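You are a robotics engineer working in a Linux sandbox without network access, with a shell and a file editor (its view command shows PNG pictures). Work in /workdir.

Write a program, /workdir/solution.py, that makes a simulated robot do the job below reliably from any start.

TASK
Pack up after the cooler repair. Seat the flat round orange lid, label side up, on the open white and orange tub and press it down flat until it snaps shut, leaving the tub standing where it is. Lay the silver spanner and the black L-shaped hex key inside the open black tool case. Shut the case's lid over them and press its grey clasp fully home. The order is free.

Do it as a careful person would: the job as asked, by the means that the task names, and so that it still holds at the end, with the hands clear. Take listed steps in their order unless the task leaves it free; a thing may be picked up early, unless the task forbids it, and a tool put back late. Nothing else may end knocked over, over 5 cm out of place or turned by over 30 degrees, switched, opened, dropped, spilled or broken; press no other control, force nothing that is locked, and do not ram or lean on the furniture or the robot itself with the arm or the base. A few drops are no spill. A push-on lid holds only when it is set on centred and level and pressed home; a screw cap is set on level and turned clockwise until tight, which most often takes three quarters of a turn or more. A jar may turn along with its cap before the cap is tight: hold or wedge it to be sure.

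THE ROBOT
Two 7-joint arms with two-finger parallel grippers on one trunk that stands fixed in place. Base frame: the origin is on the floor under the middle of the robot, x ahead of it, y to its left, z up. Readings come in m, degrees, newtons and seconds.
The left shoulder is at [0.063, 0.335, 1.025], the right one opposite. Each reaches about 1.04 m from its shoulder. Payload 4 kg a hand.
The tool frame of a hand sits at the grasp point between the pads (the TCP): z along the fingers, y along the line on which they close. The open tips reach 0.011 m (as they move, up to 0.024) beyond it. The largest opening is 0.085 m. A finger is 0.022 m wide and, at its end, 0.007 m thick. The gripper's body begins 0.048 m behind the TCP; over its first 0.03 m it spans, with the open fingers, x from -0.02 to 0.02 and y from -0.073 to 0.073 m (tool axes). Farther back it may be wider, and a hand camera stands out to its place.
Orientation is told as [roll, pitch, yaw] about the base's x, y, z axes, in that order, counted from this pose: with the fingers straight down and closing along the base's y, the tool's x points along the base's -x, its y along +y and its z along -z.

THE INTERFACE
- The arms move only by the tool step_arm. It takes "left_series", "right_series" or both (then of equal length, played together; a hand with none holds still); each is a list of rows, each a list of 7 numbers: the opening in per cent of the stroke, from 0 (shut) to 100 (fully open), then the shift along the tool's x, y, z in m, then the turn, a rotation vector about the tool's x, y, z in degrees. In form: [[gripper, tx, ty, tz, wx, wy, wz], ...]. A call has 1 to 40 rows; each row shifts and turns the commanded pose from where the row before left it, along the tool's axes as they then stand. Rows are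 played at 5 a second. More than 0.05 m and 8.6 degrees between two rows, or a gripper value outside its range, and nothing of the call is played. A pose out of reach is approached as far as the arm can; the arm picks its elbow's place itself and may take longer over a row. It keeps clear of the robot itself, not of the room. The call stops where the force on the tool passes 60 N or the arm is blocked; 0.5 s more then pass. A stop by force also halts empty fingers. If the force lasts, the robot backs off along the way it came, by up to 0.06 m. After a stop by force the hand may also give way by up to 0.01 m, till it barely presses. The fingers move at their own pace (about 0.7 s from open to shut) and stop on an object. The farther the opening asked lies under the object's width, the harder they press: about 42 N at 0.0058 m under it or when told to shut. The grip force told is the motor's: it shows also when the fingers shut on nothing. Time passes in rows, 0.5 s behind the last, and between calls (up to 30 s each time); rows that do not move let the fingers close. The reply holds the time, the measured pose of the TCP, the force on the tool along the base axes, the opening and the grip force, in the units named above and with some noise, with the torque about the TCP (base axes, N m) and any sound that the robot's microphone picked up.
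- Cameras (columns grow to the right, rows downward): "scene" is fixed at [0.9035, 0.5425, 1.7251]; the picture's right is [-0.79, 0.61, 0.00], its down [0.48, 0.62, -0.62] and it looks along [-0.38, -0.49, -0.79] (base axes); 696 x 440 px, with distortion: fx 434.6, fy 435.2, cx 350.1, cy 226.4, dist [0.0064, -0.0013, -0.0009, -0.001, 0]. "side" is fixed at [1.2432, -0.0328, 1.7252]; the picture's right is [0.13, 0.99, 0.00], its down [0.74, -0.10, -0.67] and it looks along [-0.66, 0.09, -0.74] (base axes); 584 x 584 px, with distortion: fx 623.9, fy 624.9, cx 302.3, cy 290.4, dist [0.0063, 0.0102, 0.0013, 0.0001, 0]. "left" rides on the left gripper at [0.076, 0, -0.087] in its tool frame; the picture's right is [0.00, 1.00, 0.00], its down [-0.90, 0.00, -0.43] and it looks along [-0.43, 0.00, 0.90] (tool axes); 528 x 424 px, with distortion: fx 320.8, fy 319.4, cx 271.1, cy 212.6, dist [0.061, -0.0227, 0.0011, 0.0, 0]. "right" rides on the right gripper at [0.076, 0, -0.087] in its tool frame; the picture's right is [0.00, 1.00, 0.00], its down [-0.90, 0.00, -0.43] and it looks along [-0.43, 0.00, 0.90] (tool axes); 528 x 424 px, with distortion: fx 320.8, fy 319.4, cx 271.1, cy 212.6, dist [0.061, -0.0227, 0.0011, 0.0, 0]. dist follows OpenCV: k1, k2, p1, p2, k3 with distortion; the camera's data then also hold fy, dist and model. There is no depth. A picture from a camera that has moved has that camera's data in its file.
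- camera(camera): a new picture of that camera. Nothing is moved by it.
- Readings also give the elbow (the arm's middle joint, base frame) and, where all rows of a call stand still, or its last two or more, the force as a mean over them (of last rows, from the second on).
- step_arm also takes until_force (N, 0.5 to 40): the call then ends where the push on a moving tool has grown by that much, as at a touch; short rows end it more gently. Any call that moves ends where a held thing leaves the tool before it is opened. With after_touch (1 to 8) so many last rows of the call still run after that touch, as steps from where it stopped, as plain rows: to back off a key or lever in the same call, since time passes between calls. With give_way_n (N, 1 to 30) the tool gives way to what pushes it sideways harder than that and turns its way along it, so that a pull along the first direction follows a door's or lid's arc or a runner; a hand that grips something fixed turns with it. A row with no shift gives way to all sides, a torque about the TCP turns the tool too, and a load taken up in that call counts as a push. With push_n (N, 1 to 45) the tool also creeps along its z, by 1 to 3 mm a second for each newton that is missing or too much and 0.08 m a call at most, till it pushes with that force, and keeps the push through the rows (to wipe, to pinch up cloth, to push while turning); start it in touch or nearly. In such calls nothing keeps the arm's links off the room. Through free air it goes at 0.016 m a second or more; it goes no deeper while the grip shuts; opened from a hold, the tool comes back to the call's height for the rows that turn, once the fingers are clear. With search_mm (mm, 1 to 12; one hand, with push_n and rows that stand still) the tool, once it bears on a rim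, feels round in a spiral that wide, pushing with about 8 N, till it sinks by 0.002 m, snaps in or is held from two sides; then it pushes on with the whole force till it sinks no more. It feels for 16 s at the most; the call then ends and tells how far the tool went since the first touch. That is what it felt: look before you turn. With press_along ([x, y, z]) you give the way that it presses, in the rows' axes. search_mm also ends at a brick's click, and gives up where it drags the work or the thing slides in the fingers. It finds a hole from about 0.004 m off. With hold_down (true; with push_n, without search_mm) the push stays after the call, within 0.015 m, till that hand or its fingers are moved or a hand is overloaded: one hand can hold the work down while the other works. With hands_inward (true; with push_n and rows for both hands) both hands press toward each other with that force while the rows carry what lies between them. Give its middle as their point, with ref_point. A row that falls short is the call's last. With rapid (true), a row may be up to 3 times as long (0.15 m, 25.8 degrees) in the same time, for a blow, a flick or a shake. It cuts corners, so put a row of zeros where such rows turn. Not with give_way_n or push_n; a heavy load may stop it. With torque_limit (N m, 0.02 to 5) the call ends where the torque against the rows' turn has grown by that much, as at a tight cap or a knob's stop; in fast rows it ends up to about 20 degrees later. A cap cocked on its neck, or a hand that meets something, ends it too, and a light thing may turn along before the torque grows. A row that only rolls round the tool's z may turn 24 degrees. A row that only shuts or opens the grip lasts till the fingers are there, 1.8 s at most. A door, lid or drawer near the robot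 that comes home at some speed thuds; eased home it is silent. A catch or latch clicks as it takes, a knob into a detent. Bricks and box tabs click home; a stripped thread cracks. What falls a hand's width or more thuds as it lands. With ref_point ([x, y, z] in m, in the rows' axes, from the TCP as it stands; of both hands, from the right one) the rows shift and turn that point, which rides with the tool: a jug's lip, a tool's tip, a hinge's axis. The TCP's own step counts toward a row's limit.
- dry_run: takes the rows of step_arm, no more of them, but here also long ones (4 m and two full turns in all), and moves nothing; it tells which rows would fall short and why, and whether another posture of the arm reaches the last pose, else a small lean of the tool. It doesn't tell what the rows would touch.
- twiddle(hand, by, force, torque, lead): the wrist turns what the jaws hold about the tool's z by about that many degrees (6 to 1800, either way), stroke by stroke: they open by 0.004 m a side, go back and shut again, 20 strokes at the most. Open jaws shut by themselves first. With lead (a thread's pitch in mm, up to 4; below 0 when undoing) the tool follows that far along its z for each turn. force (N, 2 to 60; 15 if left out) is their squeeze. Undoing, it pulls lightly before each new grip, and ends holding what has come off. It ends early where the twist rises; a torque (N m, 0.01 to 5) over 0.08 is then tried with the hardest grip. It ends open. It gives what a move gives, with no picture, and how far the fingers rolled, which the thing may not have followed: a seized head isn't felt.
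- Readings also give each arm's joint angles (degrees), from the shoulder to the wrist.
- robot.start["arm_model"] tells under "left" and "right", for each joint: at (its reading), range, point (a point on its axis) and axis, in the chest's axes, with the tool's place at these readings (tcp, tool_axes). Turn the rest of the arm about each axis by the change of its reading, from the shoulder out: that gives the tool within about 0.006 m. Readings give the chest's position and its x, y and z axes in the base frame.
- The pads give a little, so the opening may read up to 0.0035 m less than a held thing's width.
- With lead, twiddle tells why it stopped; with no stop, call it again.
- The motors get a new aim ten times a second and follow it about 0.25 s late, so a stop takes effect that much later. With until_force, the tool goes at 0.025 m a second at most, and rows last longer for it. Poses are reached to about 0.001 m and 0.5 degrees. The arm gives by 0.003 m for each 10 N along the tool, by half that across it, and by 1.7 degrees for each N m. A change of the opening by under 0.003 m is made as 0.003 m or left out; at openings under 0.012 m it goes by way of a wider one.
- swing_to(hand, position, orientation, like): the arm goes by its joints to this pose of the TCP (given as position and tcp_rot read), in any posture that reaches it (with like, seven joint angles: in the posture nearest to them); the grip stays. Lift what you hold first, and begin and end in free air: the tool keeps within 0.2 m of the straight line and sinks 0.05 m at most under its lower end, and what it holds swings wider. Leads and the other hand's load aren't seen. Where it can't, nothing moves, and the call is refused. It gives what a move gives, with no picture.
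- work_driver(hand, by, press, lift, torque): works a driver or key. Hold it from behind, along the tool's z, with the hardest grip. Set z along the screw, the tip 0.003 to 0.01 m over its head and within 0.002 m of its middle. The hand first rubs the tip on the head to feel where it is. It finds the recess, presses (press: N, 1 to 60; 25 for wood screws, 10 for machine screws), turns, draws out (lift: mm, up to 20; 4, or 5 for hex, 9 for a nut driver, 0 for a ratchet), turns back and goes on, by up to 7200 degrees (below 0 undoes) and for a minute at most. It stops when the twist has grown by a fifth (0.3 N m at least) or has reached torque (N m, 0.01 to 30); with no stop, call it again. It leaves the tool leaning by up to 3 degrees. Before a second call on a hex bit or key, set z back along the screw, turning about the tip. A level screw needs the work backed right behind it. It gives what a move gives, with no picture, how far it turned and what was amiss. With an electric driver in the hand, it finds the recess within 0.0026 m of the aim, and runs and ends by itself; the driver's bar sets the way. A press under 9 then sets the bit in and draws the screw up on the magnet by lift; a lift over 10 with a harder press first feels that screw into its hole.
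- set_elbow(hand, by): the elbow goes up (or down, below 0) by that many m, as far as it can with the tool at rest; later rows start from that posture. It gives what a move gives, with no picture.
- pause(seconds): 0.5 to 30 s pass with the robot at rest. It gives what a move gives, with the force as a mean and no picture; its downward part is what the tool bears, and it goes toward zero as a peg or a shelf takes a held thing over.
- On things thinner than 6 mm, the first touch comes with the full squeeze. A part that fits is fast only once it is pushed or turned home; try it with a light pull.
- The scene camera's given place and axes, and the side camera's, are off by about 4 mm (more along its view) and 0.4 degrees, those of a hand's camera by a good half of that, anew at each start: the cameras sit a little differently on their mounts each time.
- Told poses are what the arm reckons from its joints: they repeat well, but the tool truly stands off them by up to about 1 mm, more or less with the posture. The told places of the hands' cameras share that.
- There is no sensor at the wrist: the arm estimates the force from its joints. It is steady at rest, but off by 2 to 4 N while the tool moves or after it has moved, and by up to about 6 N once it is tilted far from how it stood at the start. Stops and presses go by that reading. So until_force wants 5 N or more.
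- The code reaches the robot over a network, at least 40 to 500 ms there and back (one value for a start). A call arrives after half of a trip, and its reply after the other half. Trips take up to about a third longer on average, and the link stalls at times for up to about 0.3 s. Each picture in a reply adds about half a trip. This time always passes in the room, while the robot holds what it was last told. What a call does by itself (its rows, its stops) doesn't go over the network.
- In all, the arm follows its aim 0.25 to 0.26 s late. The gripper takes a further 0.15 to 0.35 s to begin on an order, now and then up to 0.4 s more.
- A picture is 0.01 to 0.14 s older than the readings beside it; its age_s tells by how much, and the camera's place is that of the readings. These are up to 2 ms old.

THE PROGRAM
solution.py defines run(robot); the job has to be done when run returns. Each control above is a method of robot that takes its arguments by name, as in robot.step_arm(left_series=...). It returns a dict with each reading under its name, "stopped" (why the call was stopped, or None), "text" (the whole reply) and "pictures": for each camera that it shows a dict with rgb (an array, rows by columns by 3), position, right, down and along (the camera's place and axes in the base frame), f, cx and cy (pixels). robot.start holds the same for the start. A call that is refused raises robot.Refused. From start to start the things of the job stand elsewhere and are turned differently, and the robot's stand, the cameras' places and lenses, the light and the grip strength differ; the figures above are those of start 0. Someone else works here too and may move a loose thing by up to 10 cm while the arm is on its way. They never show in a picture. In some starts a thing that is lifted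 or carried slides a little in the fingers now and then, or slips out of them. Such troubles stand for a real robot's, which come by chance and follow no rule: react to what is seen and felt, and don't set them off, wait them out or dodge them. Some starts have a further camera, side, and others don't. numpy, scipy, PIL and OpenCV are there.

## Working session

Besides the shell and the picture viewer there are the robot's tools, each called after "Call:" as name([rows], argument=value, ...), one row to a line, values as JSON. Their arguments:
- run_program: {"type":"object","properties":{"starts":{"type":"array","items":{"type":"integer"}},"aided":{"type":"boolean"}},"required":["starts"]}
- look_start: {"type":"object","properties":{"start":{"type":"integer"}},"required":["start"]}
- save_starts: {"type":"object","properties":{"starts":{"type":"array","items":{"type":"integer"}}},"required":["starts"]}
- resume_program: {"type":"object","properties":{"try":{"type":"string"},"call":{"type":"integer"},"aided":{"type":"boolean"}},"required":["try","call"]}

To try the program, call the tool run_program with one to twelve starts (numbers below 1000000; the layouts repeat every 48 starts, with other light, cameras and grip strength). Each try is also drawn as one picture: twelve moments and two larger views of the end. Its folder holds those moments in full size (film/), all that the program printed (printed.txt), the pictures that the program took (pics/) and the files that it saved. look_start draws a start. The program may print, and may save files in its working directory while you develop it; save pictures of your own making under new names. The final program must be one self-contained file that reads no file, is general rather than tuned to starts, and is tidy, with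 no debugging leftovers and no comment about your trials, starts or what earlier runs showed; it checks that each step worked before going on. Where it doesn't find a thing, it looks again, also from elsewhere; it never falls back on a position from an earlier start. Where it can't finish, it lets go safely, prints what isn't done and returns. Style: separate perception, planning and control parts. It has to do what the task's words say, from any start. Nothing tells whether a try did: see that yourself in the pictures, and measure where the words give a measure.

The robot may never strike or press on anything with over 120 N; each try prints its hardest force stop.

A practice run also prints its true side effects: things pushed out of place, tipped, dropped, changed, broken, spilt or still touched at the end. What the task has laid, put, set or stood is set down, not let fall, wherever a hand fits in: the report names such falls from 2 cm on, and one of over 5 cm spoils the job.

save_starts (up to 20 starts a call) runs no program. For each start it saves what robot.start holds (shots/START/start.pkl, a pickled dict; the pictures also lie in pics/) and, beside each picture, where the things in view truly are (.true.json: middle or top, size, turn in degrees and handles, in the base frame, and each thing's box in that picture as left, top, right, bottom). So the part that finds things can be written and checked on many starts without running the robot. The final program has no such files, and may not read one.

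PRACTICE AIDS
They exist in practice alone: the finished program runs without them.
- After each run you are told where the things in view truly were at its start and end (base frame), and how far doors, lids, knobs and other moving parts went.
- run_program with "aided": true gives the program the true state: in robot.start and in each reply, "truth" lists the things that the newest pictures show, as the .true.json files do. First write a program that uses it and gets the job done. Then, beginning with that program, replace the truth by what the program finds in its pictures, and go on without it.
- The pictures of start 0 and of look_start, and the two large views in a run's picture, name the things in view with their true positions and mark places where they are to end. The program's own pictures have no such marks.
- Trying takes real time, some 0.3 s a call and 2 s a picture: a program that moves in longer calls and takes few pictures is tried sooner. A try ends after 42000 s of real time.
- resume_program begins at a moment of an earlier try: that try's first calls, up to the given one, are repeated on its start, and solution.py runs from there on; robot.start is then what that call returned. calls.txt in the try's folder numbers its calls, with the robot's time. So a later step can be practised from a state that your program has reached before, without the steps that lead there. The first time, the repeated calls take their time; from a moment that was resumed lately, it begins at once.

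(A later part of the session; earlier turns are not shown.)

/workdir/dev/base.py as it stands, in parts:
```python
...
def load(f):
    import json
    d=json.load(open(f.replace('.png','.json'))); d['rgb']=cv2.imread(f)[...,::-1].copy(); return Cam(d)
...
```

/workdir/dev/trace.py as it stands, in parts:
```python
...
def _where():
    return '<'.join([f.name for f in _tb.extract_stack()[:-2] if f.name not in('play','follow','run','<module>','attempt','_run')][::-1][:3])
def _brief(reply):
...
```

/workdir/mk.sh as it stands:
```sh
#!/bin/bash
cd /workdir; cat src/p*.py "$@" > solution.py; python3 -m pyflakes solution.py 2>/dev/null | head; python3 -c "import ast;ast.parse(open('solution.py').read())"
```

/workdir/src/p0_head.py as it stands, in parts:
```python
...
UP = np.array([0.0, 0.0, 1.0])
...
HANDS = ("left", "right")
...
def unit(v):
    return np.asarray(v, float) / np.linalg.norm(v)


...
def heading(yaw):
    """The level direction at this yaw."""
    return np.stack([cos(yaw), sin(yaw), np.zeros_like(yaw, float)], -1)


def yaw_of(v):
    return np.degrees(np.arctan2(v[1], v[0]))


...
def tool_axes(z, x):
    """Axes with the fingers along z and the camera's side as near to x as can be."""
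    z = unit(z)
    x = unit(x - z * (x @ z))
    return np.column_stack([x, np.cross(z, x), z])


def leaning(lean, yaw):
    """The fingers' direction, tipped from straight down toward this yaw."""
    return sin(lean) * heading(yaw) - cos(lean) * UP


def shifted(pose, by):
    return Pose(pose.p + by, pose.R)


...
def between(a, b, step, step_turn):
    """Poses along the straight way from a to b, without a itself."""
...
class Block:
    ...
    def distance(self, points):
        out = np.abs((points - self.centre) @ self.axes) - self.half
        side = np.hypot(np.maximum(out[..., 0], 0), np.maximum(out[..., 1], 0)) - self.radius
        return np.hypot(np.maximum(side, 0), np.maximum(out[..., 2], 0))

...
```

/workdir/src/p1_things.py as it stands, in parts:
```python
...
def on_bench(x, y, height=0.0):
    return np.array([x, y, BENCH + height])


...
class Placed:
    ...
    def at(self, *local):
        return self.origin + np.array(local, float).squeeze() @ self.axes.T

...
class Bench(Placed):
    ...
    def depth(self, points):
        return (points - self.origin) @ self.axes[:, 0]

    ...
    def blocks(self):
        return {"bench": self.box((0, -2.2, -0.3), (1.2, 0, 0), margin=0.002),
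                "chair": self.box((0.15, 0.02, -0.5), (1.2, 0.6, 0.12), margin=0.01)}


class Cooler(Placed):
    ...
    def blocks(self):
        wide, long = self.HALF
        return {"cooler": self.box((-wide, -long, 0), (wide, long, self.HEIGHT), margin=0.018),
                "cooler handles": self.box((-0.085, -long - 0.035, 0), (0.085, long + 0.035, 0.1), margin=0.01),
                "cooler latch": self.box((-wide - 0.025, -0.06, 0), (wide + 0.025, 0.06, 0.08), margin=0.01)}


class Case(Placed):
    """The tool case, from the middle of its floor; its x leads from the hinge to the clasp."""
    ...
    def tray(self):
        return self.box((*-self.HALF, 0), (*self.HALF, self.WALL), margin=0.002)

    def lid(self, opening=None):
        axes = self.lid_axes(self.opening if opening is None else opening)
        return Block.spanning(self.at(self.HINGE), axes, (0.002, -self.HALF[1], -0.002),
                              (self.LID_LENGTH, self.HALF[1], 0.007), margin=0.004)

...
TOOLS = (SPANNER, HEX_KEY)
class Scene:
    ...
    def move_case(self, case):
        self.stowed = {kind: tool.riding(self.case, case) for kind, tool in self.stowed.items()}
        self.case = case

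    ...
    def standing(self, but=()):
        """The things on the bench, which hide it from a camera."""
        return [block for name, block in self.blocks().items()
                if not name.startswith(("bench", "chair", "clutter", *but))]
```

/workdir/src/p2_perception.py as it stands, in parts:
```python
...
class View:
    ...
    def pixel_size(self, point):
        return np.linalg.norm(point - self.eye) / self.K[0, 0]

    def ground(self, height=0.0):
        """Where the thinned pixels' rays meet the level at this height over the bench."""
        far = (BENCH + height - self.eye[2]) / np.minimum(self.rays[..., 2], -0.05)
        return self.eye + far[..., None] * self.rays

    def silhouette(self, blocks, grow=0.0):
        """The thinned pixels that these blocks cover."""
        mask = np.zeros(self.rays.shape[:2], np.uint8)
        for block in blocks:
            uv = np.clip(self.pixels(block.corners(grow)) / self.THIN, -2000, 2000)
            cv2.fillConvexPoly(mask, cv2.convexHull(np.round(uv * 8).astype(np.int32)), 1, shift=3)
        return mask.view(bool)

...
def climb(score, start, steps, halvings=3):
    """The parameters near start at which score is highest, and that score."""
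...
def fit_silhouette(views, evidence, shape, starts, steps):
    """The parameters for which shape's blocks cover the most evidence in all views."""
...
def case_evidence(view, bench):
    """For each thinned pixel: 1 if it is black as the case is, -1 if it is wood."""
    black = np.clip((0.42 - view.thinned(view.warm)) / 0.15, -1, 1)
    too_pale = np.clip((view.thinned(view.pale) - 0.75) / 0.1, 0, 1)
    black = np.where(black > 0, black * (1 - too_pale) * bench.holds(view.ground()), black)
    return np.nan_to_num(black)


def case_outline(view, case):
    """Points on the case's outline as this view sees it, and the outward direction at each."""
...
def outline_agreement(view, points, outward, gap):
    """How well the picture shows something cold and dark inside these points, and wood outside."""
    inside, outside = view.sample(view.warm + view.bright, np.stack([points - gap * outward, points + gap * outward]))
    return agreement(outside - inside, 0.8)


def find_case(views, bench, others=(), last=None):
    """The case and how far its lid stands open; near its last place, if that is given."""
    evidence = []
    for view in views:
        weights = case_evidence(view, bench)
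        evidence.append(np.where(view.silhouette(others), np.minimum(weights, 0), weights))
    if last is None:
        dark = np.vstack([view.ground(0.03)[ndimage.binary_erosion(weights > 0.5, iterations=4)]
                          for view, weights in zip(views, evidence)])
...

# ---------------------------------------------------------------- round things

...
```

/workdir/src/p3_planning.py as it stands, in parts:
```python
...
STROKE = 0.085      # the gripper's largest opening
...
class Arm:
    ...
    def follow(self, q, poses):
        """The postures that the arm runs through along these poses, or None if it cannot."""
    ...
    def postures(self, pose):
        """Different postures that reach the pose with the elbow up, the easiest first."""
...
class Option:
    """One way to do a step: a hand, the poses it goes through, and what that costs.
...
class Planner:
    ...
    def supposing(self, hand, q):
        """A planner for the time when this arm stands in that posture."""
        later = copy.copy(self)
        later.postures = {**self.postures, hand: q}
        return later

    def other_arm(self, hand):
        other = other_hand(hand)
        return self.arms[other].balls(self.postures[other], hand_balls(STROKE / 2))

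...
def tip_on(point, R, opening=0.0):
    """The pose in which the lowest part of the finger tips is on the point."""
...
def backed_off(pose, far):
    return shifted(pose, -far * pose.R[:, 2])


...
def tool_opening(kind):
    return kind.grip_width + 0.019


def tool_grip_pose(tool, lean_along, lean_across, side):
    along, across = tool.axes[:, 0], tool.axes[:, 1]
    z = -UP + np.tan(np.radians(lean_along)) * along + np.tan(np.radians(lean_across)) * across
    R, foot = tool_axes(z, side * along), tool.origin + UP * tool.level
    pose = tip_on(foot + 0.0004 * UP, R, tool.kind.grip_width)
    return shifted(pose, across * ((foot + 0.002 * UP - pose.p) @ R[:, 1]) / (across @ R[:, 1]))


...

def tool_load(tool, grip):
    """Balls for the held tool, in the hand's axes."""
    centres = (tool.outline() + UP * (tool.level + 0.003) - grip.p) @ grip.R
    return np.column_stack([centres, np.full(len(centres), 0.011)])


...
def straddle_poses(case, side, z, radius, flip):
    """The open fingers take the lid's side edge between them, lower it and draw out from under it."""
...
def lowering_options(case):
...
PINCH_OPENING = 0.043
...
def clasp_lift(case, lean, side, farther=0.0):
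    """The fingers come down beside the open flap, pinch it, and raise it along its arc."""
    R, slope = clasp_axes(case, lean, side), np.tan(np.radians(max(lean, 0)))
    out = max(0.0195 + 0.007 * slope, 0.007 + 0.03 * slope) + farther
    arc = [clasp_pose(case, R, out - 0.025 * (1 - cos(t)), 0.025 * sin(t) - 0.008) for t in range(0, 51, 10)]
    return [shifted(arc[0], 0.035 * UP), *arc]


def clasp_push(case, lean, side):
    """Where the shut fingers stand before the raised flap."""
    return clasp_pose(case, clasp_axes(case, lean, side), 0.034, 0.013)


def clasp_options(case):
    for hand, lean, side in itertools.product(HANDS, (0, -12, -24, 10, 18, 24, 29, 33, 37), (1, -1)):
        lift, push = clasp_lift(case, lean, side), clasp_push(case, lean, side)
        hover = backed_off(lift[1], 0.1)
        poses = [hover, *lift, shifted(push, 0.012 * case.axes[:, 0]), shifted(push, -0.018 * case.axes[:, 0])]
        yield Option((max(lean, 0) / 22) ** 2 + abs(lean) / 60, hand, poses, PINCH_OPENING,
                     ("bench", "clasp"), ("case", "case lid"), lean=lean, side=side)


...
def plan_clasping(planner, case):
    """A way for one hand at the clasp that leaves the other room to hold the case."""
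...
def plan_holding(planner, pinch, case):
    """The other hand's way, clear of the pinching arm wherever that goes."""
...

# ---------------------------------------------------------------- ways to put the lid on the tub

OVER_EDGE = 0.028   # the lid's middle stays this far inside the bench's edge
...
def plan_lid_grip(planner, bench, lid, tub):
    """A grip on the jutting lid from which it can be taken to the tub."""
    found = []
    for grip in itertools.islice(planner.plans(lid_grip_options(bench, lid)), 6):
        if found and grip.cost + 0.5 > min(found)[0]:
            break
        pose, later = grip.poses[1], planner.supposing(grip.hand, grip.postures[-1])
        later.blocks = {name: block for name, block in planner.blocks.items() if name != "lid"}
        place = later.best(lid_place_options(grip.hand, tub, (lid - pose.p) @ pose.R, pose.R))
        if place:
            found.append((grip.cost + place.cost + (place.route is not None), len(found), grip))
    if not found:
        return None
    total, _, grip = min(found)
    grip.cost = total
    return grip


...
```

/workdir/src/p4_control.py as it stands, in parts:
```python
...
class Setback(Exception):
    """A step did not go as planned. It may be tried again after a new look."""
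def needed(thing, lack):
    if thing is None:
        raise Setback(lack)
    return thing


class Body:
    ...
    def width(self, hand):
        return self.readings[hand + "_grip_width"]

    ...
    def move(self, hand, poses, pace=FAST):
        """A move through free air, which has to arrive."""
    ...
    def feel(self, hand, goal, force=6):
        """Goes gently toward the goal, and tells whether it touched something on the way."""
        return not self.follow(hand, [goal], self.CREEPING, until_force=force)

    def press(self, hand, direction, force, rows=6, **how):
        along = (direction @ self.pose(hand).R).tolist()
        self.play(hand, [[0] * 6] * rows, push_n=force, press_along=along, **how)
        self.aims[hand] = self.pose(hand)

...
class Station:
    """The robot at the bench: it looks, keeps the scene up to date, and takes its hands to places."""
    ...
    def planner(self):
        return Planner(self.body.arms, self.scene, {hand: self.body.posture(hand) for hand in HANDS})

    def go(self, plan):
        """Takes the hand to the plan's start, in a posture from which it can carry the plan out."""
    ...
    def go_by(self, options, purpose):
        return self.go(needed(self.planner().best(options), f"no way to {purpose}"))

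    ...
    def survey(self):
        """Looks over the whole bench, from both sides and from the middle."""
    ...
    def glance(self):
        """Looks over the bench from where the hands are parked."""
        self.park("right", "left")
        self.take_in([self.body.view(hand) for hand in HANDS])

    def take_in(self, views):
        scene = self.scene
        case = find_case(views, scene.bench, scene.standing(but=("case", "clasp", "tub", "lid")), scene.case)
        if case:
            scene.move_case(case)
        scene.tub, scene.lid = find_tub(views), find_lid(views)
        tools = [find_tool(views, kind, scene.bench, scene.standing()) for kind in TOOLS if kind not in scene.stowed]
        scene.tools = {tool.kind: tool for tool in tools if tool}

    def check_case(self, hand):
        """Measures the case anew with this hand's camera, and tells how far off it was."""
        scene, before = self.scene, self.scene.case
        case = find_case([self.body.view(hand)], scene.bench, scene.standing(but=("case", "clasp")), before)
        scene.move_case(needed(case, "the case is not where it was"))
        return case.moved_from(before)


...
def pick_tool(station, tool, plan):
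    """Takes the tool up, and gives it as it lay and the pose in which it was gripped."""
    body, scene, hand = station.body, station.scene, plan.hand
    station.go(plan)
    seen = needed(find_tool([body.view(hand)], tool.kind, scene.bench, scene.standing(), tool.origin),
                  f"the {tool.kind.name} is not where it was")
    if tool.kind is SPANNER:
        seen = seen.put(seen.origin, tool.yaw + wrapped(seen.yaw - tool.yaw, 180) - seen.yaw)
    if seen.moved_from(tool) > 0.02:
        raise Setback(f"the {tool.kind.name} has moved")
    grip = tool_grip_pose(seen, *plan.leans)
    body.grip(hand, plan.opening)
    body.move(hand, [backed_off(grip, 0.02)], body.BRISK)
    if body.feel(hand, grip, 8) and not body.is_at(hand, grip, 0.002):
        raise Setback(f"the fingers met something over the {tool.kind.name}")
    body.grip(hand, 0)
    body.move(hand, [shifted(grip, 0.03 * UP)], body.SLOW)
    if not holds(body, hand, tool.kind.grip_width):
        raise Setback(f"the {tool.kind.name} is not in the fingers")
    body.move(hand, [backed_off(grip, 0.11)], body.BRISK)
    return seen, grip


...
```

```bash
cd /workdir; python3 - <<'EOF'
p='src/p3_planning.py'; s=open(p).read()
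a=s.index("def tool_grip_pose"); b=s.index("def tool_load")
s=s[:a]+'''def tool_grip_pose(tool, lean, side):
    R = tool_axes(leaning(lean, tool.yaw), side * tool.axes[:, 0])
    return tip_on(tool.origin + UP * tool.level, R, tool.kind.grip_width)


def tool_grip_options(tool):
    """A flat tool is held by the whole ends of upright fingers, or by their corners: not in between."""
    touches = ("bench", "case") if tool.level else ("bench",)
    for hand, lean, side in itertools.product(HANDS, (0, -22, 22, -28, 28, -35, 35), (1, -1)):
        grip = tool_grip_pose(tool, lean, side)
        hover = backed_off(grip, 0.11)
        yield Option(abs(lean) / 40, hand, [hover, grip, shifted(grip, 0.03 * UP), hover],
                     tool_opening(tool.kind), touches, lean=lean, side=side)


'''+s[b:]
s=s.replace('''(0, -12, -24, 10, 18, 24, 29, 33, 37), (1, -1))''','''(0, -12, -24, 10, 18, 24, 29), (1, -1))''')
s=s.replace('''# ---------------------------------------------------------------- ways to put the lid on the tub
''','''DRAG_OPENING = 0.06


def case_drag_options(planner, case, shift):
    """Both finger tips, wide apart, bear on the shut case and slide it without turning it."""
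    top = case.at(0, 0, Case.TOP)
    for hand, lean, swivel in itertools.product(HANDS, (0, 20, 32, 42, 50), (0, -30, 30)):
        outward = yaw_of(top - planner.arms[hand].shoulder) + swivel
        down = tip_on(top, tool_axes(leaning(lean, outward), heading(outward)), DRAG_OPENING)
        there = shifted(down, shift)
        yield Option(lean / 50 + abs(swivel) / 200, hand,
                     [backed_off(down, 0.11), shifted(down, 0.015 * UP), down, there, shifted(there, 0.03 * UP),
                      backed_off(there, 0.11)], DRAG_OPENING, ("case", "case lid"))


def plan_case_shift(planner, scene):
    """The least shift of the case that brings its clasp within easy reach; None if there is none."""
    case, others = scene.case, scene.standing(but=("case", "clasp")) + scene.clutter
    inward = yaw_of(on_bench(0.2, 0) - case.origin)

    def room(shift):
        points = case.at(np.mgrid[-0.1:0.135:0.029, -0.165:0.135:0.029, :1].reshape(3, -1).T) + shift
        return min(*(block.distance(points).min() for block in others), scene.bench.depth(points).min() + 0.03)

    found, least_room = [], min(0.015, room(np.zeros(3)) - 0.002)
    for far, swivel in [(0, 0), *itertools.product((0.04, 0.08, 0.12, 0.16), (0, -40, 40))]:
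        shift = far * heading(inward + swivel)
        if found and min(found)[0] < 2.6 + 6 * far:
            break
        if min(room(part * shift) for part in (0.33, 0.66, 1)) > least_room:
            there = Case(*(case.origin + shift)[:2], case.yaw, 0)
            pinch = plan_clasping(planner.with_blocks(there.blocks()), there)
            if pinch:
                found.append((pinch.cost + 6 * far + (far > 0), tuple(shift)))
    return np.array(min(found)[1]) if found else None


# ---------------------------------------------------------------- ways to put the lid on the tub
''')
s=s.replace('''    def other_arm(self, hand):''','''    def with_blocks(self, changes):
        """A planner for the time when these things stand elsewhere, or are gone (None)."""
        later = copy.copy(self)
        later.blocks = {name: block for name, block in {**self.blocks, **changes}.items() if block}
        return later

    def other_arm(self, hand):''')
s=s.replace('''        pose, later = grip.poses[1], planner.supposing(grip.hand, grip.postures[-1])
        later.blocks = {name: block for name, block in planner.blocks.items() if name != "lid"}
''','''        pose, later = grip.poses[1], planner.supposing(grip.hand, grip.postures[-1]).with_blocks({"lid": None})
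''')
open(p,'w').write(s)

p='src/p2_perception.py'; s=open(p).read()
a=s.index("def find_case("); b=s.index("# ---------------------------------------------------------------- round things")
s=s[:a]+'''def find_case(views, bench, others, last=None, opening=None):
    """The case, near its last place if that is given. If no opening is given, it is open and that is found too."""
    evidence = []
    for view in views:
        weights = case_evidence(view, bench)
        evidence.append(np.where(view.silhouette(others), np.minimum(weights, 0), weights))
    if last is None:
        dark = np.vstack([view.ground(0.03)[ndimage.binary_erosion(weights > 0.5, iterations=4)]
                          for view, weights in zip(views, evidence)])
        if len(dark) < 50:
            return None
        centre, yaws = np.median(dark, axis=0), range(0, 360, 20)
    else:
        centre, yaws = last.origin, last.yaw + np.array([-25, 0, 25])

    def shape(p):
        case = Case(*p)
        return [case.tray(), case.lid()]

    shifts = np.arange(-0.1, 0.11, 0.05)
    starts = itertools.product(centre[0] + shifts, centre[1] + shifts, yaws, [95 if opening is None else opening])
    pose, value = fit_silhouette(views, evidence, shape, starts, (0.02, 0.02, 8, 6 if opening is None else 0))
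    covered = sum(np.abs(weights[view.silhouette(shape(pose))]).sum() for view, weights in zip(views, evidence))
    if covered < 300 or value < 0.8 * covered:
        return None
    for pixels in (4, 1.5):
        def score(p):
            tried = Case(*p)
            return sum(outline_agreement(view, *case_outline(view, tried), pixels * view.pixel_size(tried.origin)).sum()
                       for view in views)

        pose, _ = climb(score, pose, (0.002, 0.002, 0.8, 0))
    return Case(*pose)


'''+s[b:]
open(p,'w').write(s)

p='src/p4_control.py'; s=open(p).read()
s=s.replace('''        case = find_case(views, scene.bench, scene.standing(but=("case", "clasp", "tub", "lid")), scene.case)
''','''        shut = scene.case and scene.case.opening == 0
        case = find_case(views, scene.bench, scene.standing(but=("case", "clasp", "tub", "lid")), scene.case,
                         0 if shut else None)
''')
s=s.replace('''scene.standing(but=("case", "clasp")), before)
''','''scene.standing(but=("case", "clasp")), before,
                         before.opening)
''')
s=s.replace('''    grip = tool_grip_pose(seen, *plan.leans)
''','''    grip = tool_grip_pose(seen, plan.lean, plan.side)
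''')
s=s.replace('''        raise Setback(f"the fingers met something over the {tool.kind.name}")
''','''        raise Setback(f"the fingers met something over the {tool.kind.name}")
    body.follow(hand, [shifted(grip, -0.004 * UP)], body.CREEPING)     # or the fingers ride up as they shut
''')
s+='''

# ---------------------------------------------------------------- the case

def lower_case_lid(station):
    """Takes the lid's edge loosely between the fingers and eases it down."""
    body, scene = station.body, station.scene
    plan = station.go_by(lowering_options(scene.case), "reach the case's lid")
    hand = plan.hand
    if station.check_case(hand) > 0.015:
        raise Setback("the case has moved")
    (_, astride, *arc, sliding_off, away), _ = straddle_poses(scene.case, *plan.way)
    body.grip(hand, plan.opening)
    body.move(hand, [backed_off(astride, 0.035)], body.BRISK)
    if body.feel(hand, astride, 8):
        raise Setback("the fingers met the case's lid")
    for pose in arc: body.follow(hand, [pose], 0.006)
    for pose in between(arc[-1],sliding_off,0.006,5): body.follow(hand, [pose], body.CREEPING)
    body.move(hand, [away], body.BRISK)
    scene.case.opening = 0


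def drag_case(station, shift):
    body, scene = station.body, station.scene
    plan = station.go_by(case_drag_options(station.planner(), scene.case, shift), "reach the case")
    hand, (_, above, down, there, *away) = plan.hand, plan.poses
    if station.check_case(hand) > 0.02:
        raise Setback("the case has moved")
    body.grip(hand, plan.opening)
    body.move(hand, [above], body.BRISK)
    body.follow(hand, [shifted(down, -0.007 * UP)], body.CREEPING)
    body.follow(hand, [shifted(there, -0.007 * UP)], body.SLOW)
    body.move(hand, away, body.BRISK)
    scene.move_case(Case(*(scene.case.origin + shift)[:2], scene.case.yaw, 0))


def hold_case(station, pinch):
    """The other hand bears on the shut lid, so that the case stays put when its clasp is pressed."""
    body = station.body
    plan = station.go(needed(plan_holding(station.planner(), pinch, station.scene.case), "no way to hold the case"))
    hand, (_, above, touch) = plan.hand, plan.poses
    body.grip(hand, 0)
    body.move(hand, [above], body.BRISK)
    if not body.feel(hand, shifted(touch, -0.01 * UP)) or abs(body.pose(hand).p[2] - touch.p[2]) > 0.005:
        raise Setback("the case's lid is not felt where it lies when shut")
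    body.press(hand, -UP, 42, 10, hold_down=True)
    return plan


def raise_flap(body, case, pinch):
    hand = pinch.hand
    above, beside, *arc = clasp_lift(case, pinch.lean, pinch.side)
    body.grip(hand, PINCH_OPENING)
    body.move(hand, [above], body.BRISK)
    if body.feel(hand, beside, 8):
        raise Setback("the fingers met something over the clasp")
    body.grip(hand, Case.FLAP_WIDTH - 0.0025)
    if not Case.FLAP_WIDTH - 0.002 < body.width(hand) < Case.FLAP_WIDTH + 0.004:
        raise Setback("the clasp is not in the fingers")
    body.follow(hand, arc, 0.002)
    body.grip(hand, PINCH_OPENING)


def press_clasp(body, case, pinch):
    hand, ahead = pinch.hand, case.axes[:, 0]
    before = clasp_push(case, pinch.lean, pinch.side)
    body.move(hand, [shifted(before, 0.012 * ahead)], body.SLOW)
    body.grip(hand, 0)
    body.follow(hand, [shifted(before, -0.005 * ahead)], body.CREEPING)
    body.sounds.clear()
    for force in (8, 14, 20, 26, 32, 38, 45):
        body.press(hand, unit(-ahead - 0.4 * UP), force)
        if "click" in body.sounds:
            break
    body.move(hand, [shifted(before, 0.012 * ahead + 0.01 * UP), pinch.poses[0]], body.BRISK)
    if "click" not in body.sounds:
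        raise Setback("the clasp did not click")


def close_clasp(station):
    body, scene = station.body, station.scene
    pinch = station.go(needed(plan_clasping(station.planner(), scene.case), "no way to reach the clasp"))
    if station.check_case(pinch.hand) > 0.015:
        raise Setback("the case has moved")
    hold = hold_case(station, pinch)
    body.view(pinch.hand)
    raise_flap(body, scene.case, pinch)
    press_clasp(body, scene.case, pinch)
    body.move(hold.hand, hold.poses[1::-1], body.BRISK)
    body.grip(pinch.hand, STROKE)
    body.view(pinch.hand)
'''
open(p,'w').write(s)
EOF
cat > dev/j1.py <<'EOF'


def attempt(st,f,*a):
    for i in range(4):
        try:
            ok=f(st,*a) is not False; print(f.__name__,ok)
        except Setback as e:
            ok=False; print(f.__name__,'setback',e)
            for h in HANDS:
                if st.body.pose(h).p[2]<1.15:
                    if f is close_clasp: st.body.grip(h,0.045)
                    st.body.follow(h,[backed_off(shifted(st.body.pose(h),0.01*UP),0.1)],0.015)
        st.glance()
        if ok: return True
def run(robot):
    st=Station(robot); st.survey()
    #for kind in TOOLS: attempt(st,stow_tool,kind)
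    st.scene.stowed={k:st.scene.tools[k] for k in TOOLS}
    attempt(st,lower_case_lid)
    sh=plan_case_shift(st.planner(),st.scene)
    if sh.any(): attempt(st,drag_case,sh)
    attempt(st,close_clasp)
EOF
sed -i "s/'<module>','attempt','_run')/'<module>','attempt','_run','_run_code','_run_module_as_main')/" dev/trace.py
./mk.sh dev/j1.py dev/trace.py
```

```text
(no output)
```

Call:
run_program(starts=[15,4], aided=true)

```text
start 15: the program crashed; ended at 5 s after 3 calls; force stops 0; side effects: none; picture: runs/019_start15/film.png
truly, at the start (base frame, m): hand cleaner tub middle [0.614, 0.464, 0.925], turned 150.0 degrees; spanner middle [0.748, -0.229, 0.883], turned 10.0 degrees; tool case top [0.793, 0.106, 0.884], turned -36.0 degrees; hex key middle [0.516, -0.485, 0.882], turned -38.0 degrees; tool case lid middle [0.707, 0.168, 1.01], turned to 92.1 degrees (shut 0.0, open 105.0); tool case clasp middle [0.888, 0.037, 0.889], turned to 75.0 degrees (shut 0.0, open 75.0)
truly, at the end (base frame, m): hand cleaner tub middle [0.614, 0.464, 0.925], turned 150.0 degrees; spanner middle [0.748, -0.229, 0.883], turned 10.0 degrees; tool case top [0.793, 0.106, 0.884], turned -36.0 degrees; hex key middle [0.516, -0.485, 0.882], turned -38.0 degrees; tool case lid middle [0.707, 0.168, 1.01], turned to 92.1 degrees (shut 0.0, open 105.0); tool case clasp middle [0.888, 0.037, 0.889], turned to 75.0 degrees (shut 0.0, open 75.0)
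truly, parts that move: tool case lid turns from 0 (shut) to 105 (open) degrees: 92.1 at the start, 92.1 to 92.1 on the way, 92.1 at the end; tool case clasp turns from 0 (shut) to 75 (open) degrees: 75 at the start, 75 to 75 on the way, 75 at the end
Traceback (most recent call last):
  File "solution.py", line 1800, in run
    st=Station(robot); st.survey()
                       ~~~~~~~~~^^
  File "solution.py", line 1582, in survey
    self.park("right", "left")
    ~~~~~~~~~^^^^^^^^^^^^^^^^^
  File "solution.py", line 1578, in park
    self.go_by(options, f"draw the {hand} arm back")
    ~~~~~~~~~~^^^^^^^^^^^^^^^^^^^^^^^^^^^^^^^^^^^^^^
  File "solution.py", line 1572, in go_by
    return self.go(needed(self.planner().best(options), f"no way to {purpose}"))
           ~~~~~~~^^^^^^^^^^^^^^^^^^^^^^^^^^^^^^^^^^^^^^^^^^^^^^^^^^^^^^^^^^^^^^
  File "solution.py", line 1563, in go
    body.travel(plan)
    ~~~~~~~~~~~^^^^^^
  File "solution.py", line 1544, in travel
    self.move(hand, [goal], self.FAST if plan.load is None else self.BRISK)
    ~~~~~~~~~^^^^^^^^^^^^^^^^^^^^^^^^^^^^^^^^^^^^^^^^^^^^^^^^^^^^^^^^^^^^^^
  File "solution.py", line 1507, in move
    raise Setback(f"the {hand} hand fell short")
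<run_path>.Setback: the right hand fell short

start 4: the program ran to its end; ended at 132 s after 67 calls; force stops 0; side effects: none; picture: runs/019_start4/film.png
truly, at the start (base frame, m): hand cleaner tub middle [0.808, 0.218, 0.925], turned 70.0 degrees; spanner middle [0.726, -0.235, 0.883], turned 163.0 degrees; tool case top [0.543, 0.046, 0.884], turned -23.0 degrees; hex key middle [0.72, -0.43, 0.882], turned 49.0 degrees; tool case lid middle [0.424, 0.096, 1.006], turned to 105.0 degrees (shut 0.0, open 105.0); tool case clasp middle [0.651, 0.0, 0.889], turned to 75.0 degrees (shut 0.0, open 75.0); lid middle [0.52, 0.32, 0.885], turned -90.0 degrees; tool case middle [0.539, 0.028, 0.893], turned -23.0 degrees
truly, at the end (base frame, m): hand cleaner tub middle [0.808, 0.218, 0.925], turned 70.0 degrees; spanner middle [0.726, -0.235, 0.883], turned 163.0 degrees; tool case top [0.536, 0.046, 0.884], turned -23.0 degrees; hex key middle [0.72, -0.43, 0.882], turned 49.0 degrees; tool case lid middle [0.537, 0.045, 0.91], turned to -0.0 degrees (shut 0.0, open 105.0); tool case clasp middle [0.638, 0.003, 0.905], turned to 0.0 degrees (shut 0.0, open 75.0)
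truly, parts that move: tool case lid turns from 0 (shut) to 105 (open) degrees: 105 at the start, -0 to 105 on the way, -0 at the end; tool case clasp turns from 0 (shut) to 75 (open) degrees: 75 at the start, -0 to 75 on the way, 0 at the end; cooler latch turns from 0 (shut) to 90 (open) degrees: -0 at the start, -0 to -0 on the way, -0 at the end; plain end carrying handle turns from 0 (shut) to 168 (open) degrees: -0 at the start, -0 to -0 on the way, -0 at the end; cooler lid turns from 0 (shut) to 100 (open) degrees: -0 at the start, -0 to -0 on the way, -0 at the end
lower_case_lid True
close_clasp True
```

```bash
cd /workdir; cut -c1-160 runs/019_start15/trace.txt; python3 -c "
import pickle; s=pickle.load(open('shots/15/start.pkl','rb')); print(s['right_position'],s['right_joint angles'])"; sed -n '16,200p' runs/019_start4/trace.txt | cut -c1-230
```

```text
1 2 move<travel<go r [0.3754, -0.1751, 1.2538] F [-0.7, 1.7, 1.1] w 0.0851    | eaner tub [[0.614 0.464 0.925] 150.0 0] | spanner [[0.748 -0.229 0.883] 10.0 1] 
2 3 move<travel<go r [0.3753, -0.1786, 1.2531] F [-0.5, 0.5, 2.2] w 0.0851   
3 4 move<travel<go r [0.3687, -0.181, 1.2527] F [-1.8, 0.8, 2.0] w 0.0851   
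[0.3574, -0.1176, 1.2261] [32.7, 9.1, -3.4, 63.3, 0.5, 107.6, 144.1]
8 28 move<travel<go r [0.3213, -0.0772, 1.1252] F [-2.5, 1.2, -0.2] w 0.0851   
9 VIEW 3 right check_case<lower_case_lid 
      find_case [0.543  0.0439] -22.7 104.75 0.2s
10 29 grip<lower_case_lid r [0.3217, -0.0775, 1.1253] F [-2.2, 1.0, 0.3] w 0.0464   
11 31 move<lower_case_lid r [0.3366, -0.0437, 1.0918] F [-0.5, 0.9, -0.4] w 0.0464   
12 34 feel<lower_case_lid r [0.3479, -0.0188, 1.0705] F [0.4, 1.1, -0.8] w 0.0464   
13 36 lower_case_lid r [0.3704, -0.0275, 1.0769] F [-0.6, 0.1, -1.2] w 0.0464    |  case lid [[0.424 0.096 1.006] 104.9]
14 38 lower_case_lid r [0.3942, -0.0333, 1.0809] F [-1.5, 1.8, 0.5] w 0.0464    |  case lid [[0.438 0.09 1.009] 96.1]
15 40 lower_case_lid r [0.4226, -0.0419, 1.079] F [-2.3, 1.5, -1.6] w 0.0464    |  case lid [[0.457 0.083 1.01] 84.9]
16 42 lower_case_lid r [0.4499, -0.051, 1.0721] F [-1.0, 0.9, -1.3] w 0.0464    |  case lid [[0.489 0.069 1.001] 64.5]
17 43 lower_case_lid r [0.4768, -0.0596, 1.0605] F [-0.4, 1.2, 0.0] w 0.0464    |  case lid [[0.503 0.063 0.992] 54.6]
18 45 lower_case_lid r [0.5001, -0.0676, 1.0448] F [-0.7, 0.6, -2.3] w 0.0464    |  case lid [[0.515 0.058 0.982] 45.1]
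19 47 lower_case_lid r [0.521, -0.0748, 1.0242] F [0.5, -0.5, -1.4] w 0.0464    |  case lid [[0.525 0.054 0.968] 35.3] | case body [[0.539 0.029 0.893] -23.0 0] | ler latch [[0.854 -0.338 0.944] -0.0] | ng handle [[0.951 0.003 0.9
20 48 lower_case_lid r [0.5376, -0.0806, 1.0001] F [0.1, 0.4, -1.0] w 0.0464    |  case lid [[0.534 0.051 0.954] 25.4] | ase clasp [[0.651 0.001 0.889] 75.0] | case body [[0.539 0.03 0.893] -23.0 0]
21 50 lower_case_lid r [0.5506, -0.0856, 0.9744] F [-1.9, 0.0, -0.4] w 0.0464    |  case lid [[0.54 0.049 0.938] 15.8] | ase clasp [[0.652 0.002 0.889] 75.0]
22 52 lower_case_lid r [0.5587, -0.0886, 0.9462] F [-1.8, 0.6, -1.8] w 0.0464    |  case lid [[0.544 0.049 0.92] 5.8] | ase clasp [[0.652 0.003 0.889] 75.0] | case body [[0.54 0.031 0.893] -23.0 0]
23 52 lower_case_lid r [0.5564, -0.0934, 0.9464] F [0.0, 1.7, -1.4] w 0.0464    |  case lid [[0.544 0.049 0.918] 4.7]
24 53 lower_case_lid r [0.5548, -0.0974, 0.9459] F [-0.8, 2.4, -1.9] w 0.0464    |  case lid [[0.544 0.049 0.916] 3.4]
25 55 lower_case_lid r [0.5533, -0.103, 0.9464] F [-0.5, 1.3, -0.6] w 0.0464  ['heard: thud']  |  case lid [[0.544 0.048 0.91] -0.0]
26 56 lower_case_lid r [0.5511, -0.1079, 0.9463] F [-1.3, 1.2, -0.5] w 0.0464   
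27 56 lower_case_lid r [0.5487, -0.1123, 0.9465] F [0.0, 1.8, -2.2] w 0.0464   
28 58 move<lower_case_lid r [0.5244, -0.1709, 0.996] F [1.6, 2.1, 0.4] w 0.0464   
29 60 grip<travel<go r [0.524, -0.1706, 0.9953] F [0.2, 1.9, -0.3] w 0.0851   
30 63 move<travel<go r [0.4397, -0.3799, 1.3504] F [3.6, 0.3, -0.6] w 0.0851   
31 VIEW 4 left glance 
32 VIEW 5 right glance 
      find_case [0.5465 0.0504] -22.9 0.0 0.3s
      find_tub [0.8103 0.219  0.969 ] 0.2s
      find_lid [0.5217 0.3223 0.8895] 0.3s
      plan_holding left 0.85 {'back': 0.06} 0.2s
      plan_holding right 0.63 {'back': 0.04} 0.2s
      plan_clasping left 0.59 {'lean': 10, 'side': 1} 0.6s
      plan_case_shift [-0. -0.  0.] 0.6s
      plan_holding left 0.85 {'back': 0.06} 0.2s
      plan_holding right 0.63 {'back': 0.04} 0.2s
      plan_clasping left 0.59 {'lean': 10, 'side': 1} 0.6s
33 70 move<travel<go l [0.6515, 0.0069, 1.0093] F [-0.9, -1.5, -0.4] w 0.0851   
34 VIEW 6 left check_case<close_clasp 
      find_case [0.5465 0.0489] -23.0 0.0 0.2s
      plan_holding right 0.62 {'back': 0.06} 0.2s
35 74 move<travel<go r [0.4683, 0.0508, 1.0354] F [-0.3, 0.0, 0.0] w 0.0851   
36 76 grip<hold_case<close_clasp r [0.4684, 0.0509, 1.0364] F [0.5, -0.6, -0.6] w 0.0   
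37 77 move<hold_case<close_clasp r [0.4934, 0.0749, 0.9568] F [0.3, -0.3, -0.8] w 0.0   
38 80 feel<hold_case<close_clasp r [0.4929, 0.0742, 0.9399] F [1.3, -1.4, 0.6] w 0.0 stopped in row 9 (right hand): the force on the tool changed by as muc  
39 82 press<hold_case<close_clasp r [0.4935, 0.0755, 0.9395] F [-10.0, -9.3, 41.4] w 0.0    |  case lid [[0.546 0.05 0.91] -0.0] | ase clasp [[0.654 0.005 0.889] 75.0] | case body [[0.541 0.032 0.893] -23.0 0]
40 VIEW 7 left close_clasp 
41 85 grip<raise_flap<close_clasp l [0.6511, 0.006, 1.0089] F [-0.3, 0.0, 0.2] w 0.0429    | case body [[0.541 0.033 0.893] -23.0 0]
42 87 move<raise_flap<close_clasp l [0.6675, -0.0028, 0.9452] F [1.3, -0.4, 0.2] w 0.0429   
43 90 feel<raise_flap<close_clasp l [0.6673, -0.0028, 0.9097] F [1.1, 0.3, 0.7] w 0.0429    | case body [[0.542 0.033 0.893] -23.0 0]
44 91 grip<raise_flap<close_clasp l [0.6689, -0.001, 0.9095] F [2.3, 1.7, -0.4] w 0.0282    |  case lid [[0.546 0.051 0.91] -0.0] | ase clasp [[0.654 0.005 0.889] 74.9]
45 95 raise_flap<close_clasp l [0.6626, 0.0018, 0.9294] F [5.0, -0.7, -2.3] w 0.0282    | ase clasp [[0.652 0.007 0.901] 24.6]
46 97 grip<raise_flap<close_clasp l [0.6621, 0.0015, 0.9292] F [-0.8, 0.0, -1.9] w 0.0429    | ase clasp [[0.652 0.007 0.901] 24.2]
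47 98 move<press_clasp<close_clasp l [0.6904, -0.0128, 0.9306] F [-2.7, -1.0, -1.2] w 0.0429    |  case lid [[0.547 0.051 0.91] -0.0] | ooler lid [[1.033 -0.285 0.895] -0.0]
48 100 grip<press_clasp<close_clasp l [0.6907, -0.0123, 0.9308] F [-2.4, -1.3, -2.4] w 0.0    | case body [[0.542 0.034 0.893] -23.0 0]
49 102 press_clasp<close_clasp l [0.6751, -0.0056, 0.9306] F [0.1, -1.7, -1.1] w 0.0   
50 104 press<press_clasp<close_clasp l [0.6615, 0.0005, 0.9252] F [7.5, -4.3, -0.2] w 0.0    | ase clasp [[0.649 0.008 0.904] 7.6]
51 105 press<press_clasp<close_clasp l [0.6611, 0.0011, 0.9257] F [12.6, -7.7, 0.9] w 0.0    |  case lid [[0.547 0.052 0.91] -0.0] | ase clasp [[0.649 0.009 0.904] 6.9]
52 107 press<press_clasp<close_clasp l [0.6575, 0.0039, 0.9261] F [17.2, -8.4, 1.0] w 0.0    |  case lid [[0.544 0.055 0.91] -0.0] | ase clasp [[0.646 0.011 0.904] 6.4] | case body [[0.539 0.038 0.893] -23.0 0]
53 109 press<press_clasp<close_clasp l [0.6529, 0.0061, 0.9263] F [20.9, -9.0, 4.1] w 0.0    | tool case [-24.0] |  case lid [[0.54 0.058 0.91] -0.0] | ase clasp [[0.642 0.014 0.904] 6.0] | case body [[0.535 0.041 0.893] -24.0 0]
54 110 press<press_clasp<close_clasp l [0.6456, 0.0091, 0.9254] F [21.4, -11.0, 9.0] w 0.0  ['heard: click']  |  case lid [[0.536 0.061 0.91] -0.0] | ase clasp [[0.636 0.017 0.905] -0.0] | case body [[0.531 0.044 0.893] -24.0 0]
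55 113 move<press_clasp<close_clasp l [0.6401, 0.0085, 0.9957] F [-1.3, -2.3, -1.2] w 0.0    | ase clasp [[0.636 0.017 0.905] 0.0]
56 114 move<press_clasp<close_clasp l [0.651, 0.0055, 1.0086] F [0.4, 0.6, -0.7] w 0.0   
57 116 move<close_clasp r [0.4695, 0.0498, 1.0061] F [0.3, -0.5, -0.9] w 0.0    | tool case [-23.0] |  case lid [[0.537 0.045 0.91] -0.0] | ase clasp [[0.638 0.003 0.905] 0.0] | case body [[0.532 0.028 0.893] -23.0 0]
58 117 move<close_clasp r [0.4672, 0.0508, 1.0349] F [0.8, -1.1, 1.4] w 0.0   
59 120 grip<close_clasp l [0.6509, 0.0052, 1.0087] F [0.1, 0.3, -0.3] w 0.0851   
60 VIEW 8 left close_clasp 
61 122 grip<travel<go r [0.4672, 0.0507, 1.0347] F [0.7, -1.2, 1.4] w 0.0851   
62 126 move<travel<go r [0.442, -0.3782, 1.3512] F [3.3, 1.1, -0.9] w 0.0851   
63 128 move<travel<go r [0.4389, -0.3802, 1.3499] F [1.2, 0.2, 0.2] w 0.0851   
64 131 move<travel<go l [0.4394, 0.3581, 1.3509] F [1.8, -2.1, 0.3] w 0.0851   
65 132 move<travel<go l [0.4411, 0.36, 1.3499] F [0.7, -1.6, 1.6] w 0.0851   
66 VIEW 9 left glance 
67 VIEW 10 right glance 
      find_case [0.539  0.0487] -22.7 0.0 0.3s
      find_tub [0.8109 0.2192 0.969 ] 0.1s
      find_lid [0.5219 0.3226 0.8895] 0.3s
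```

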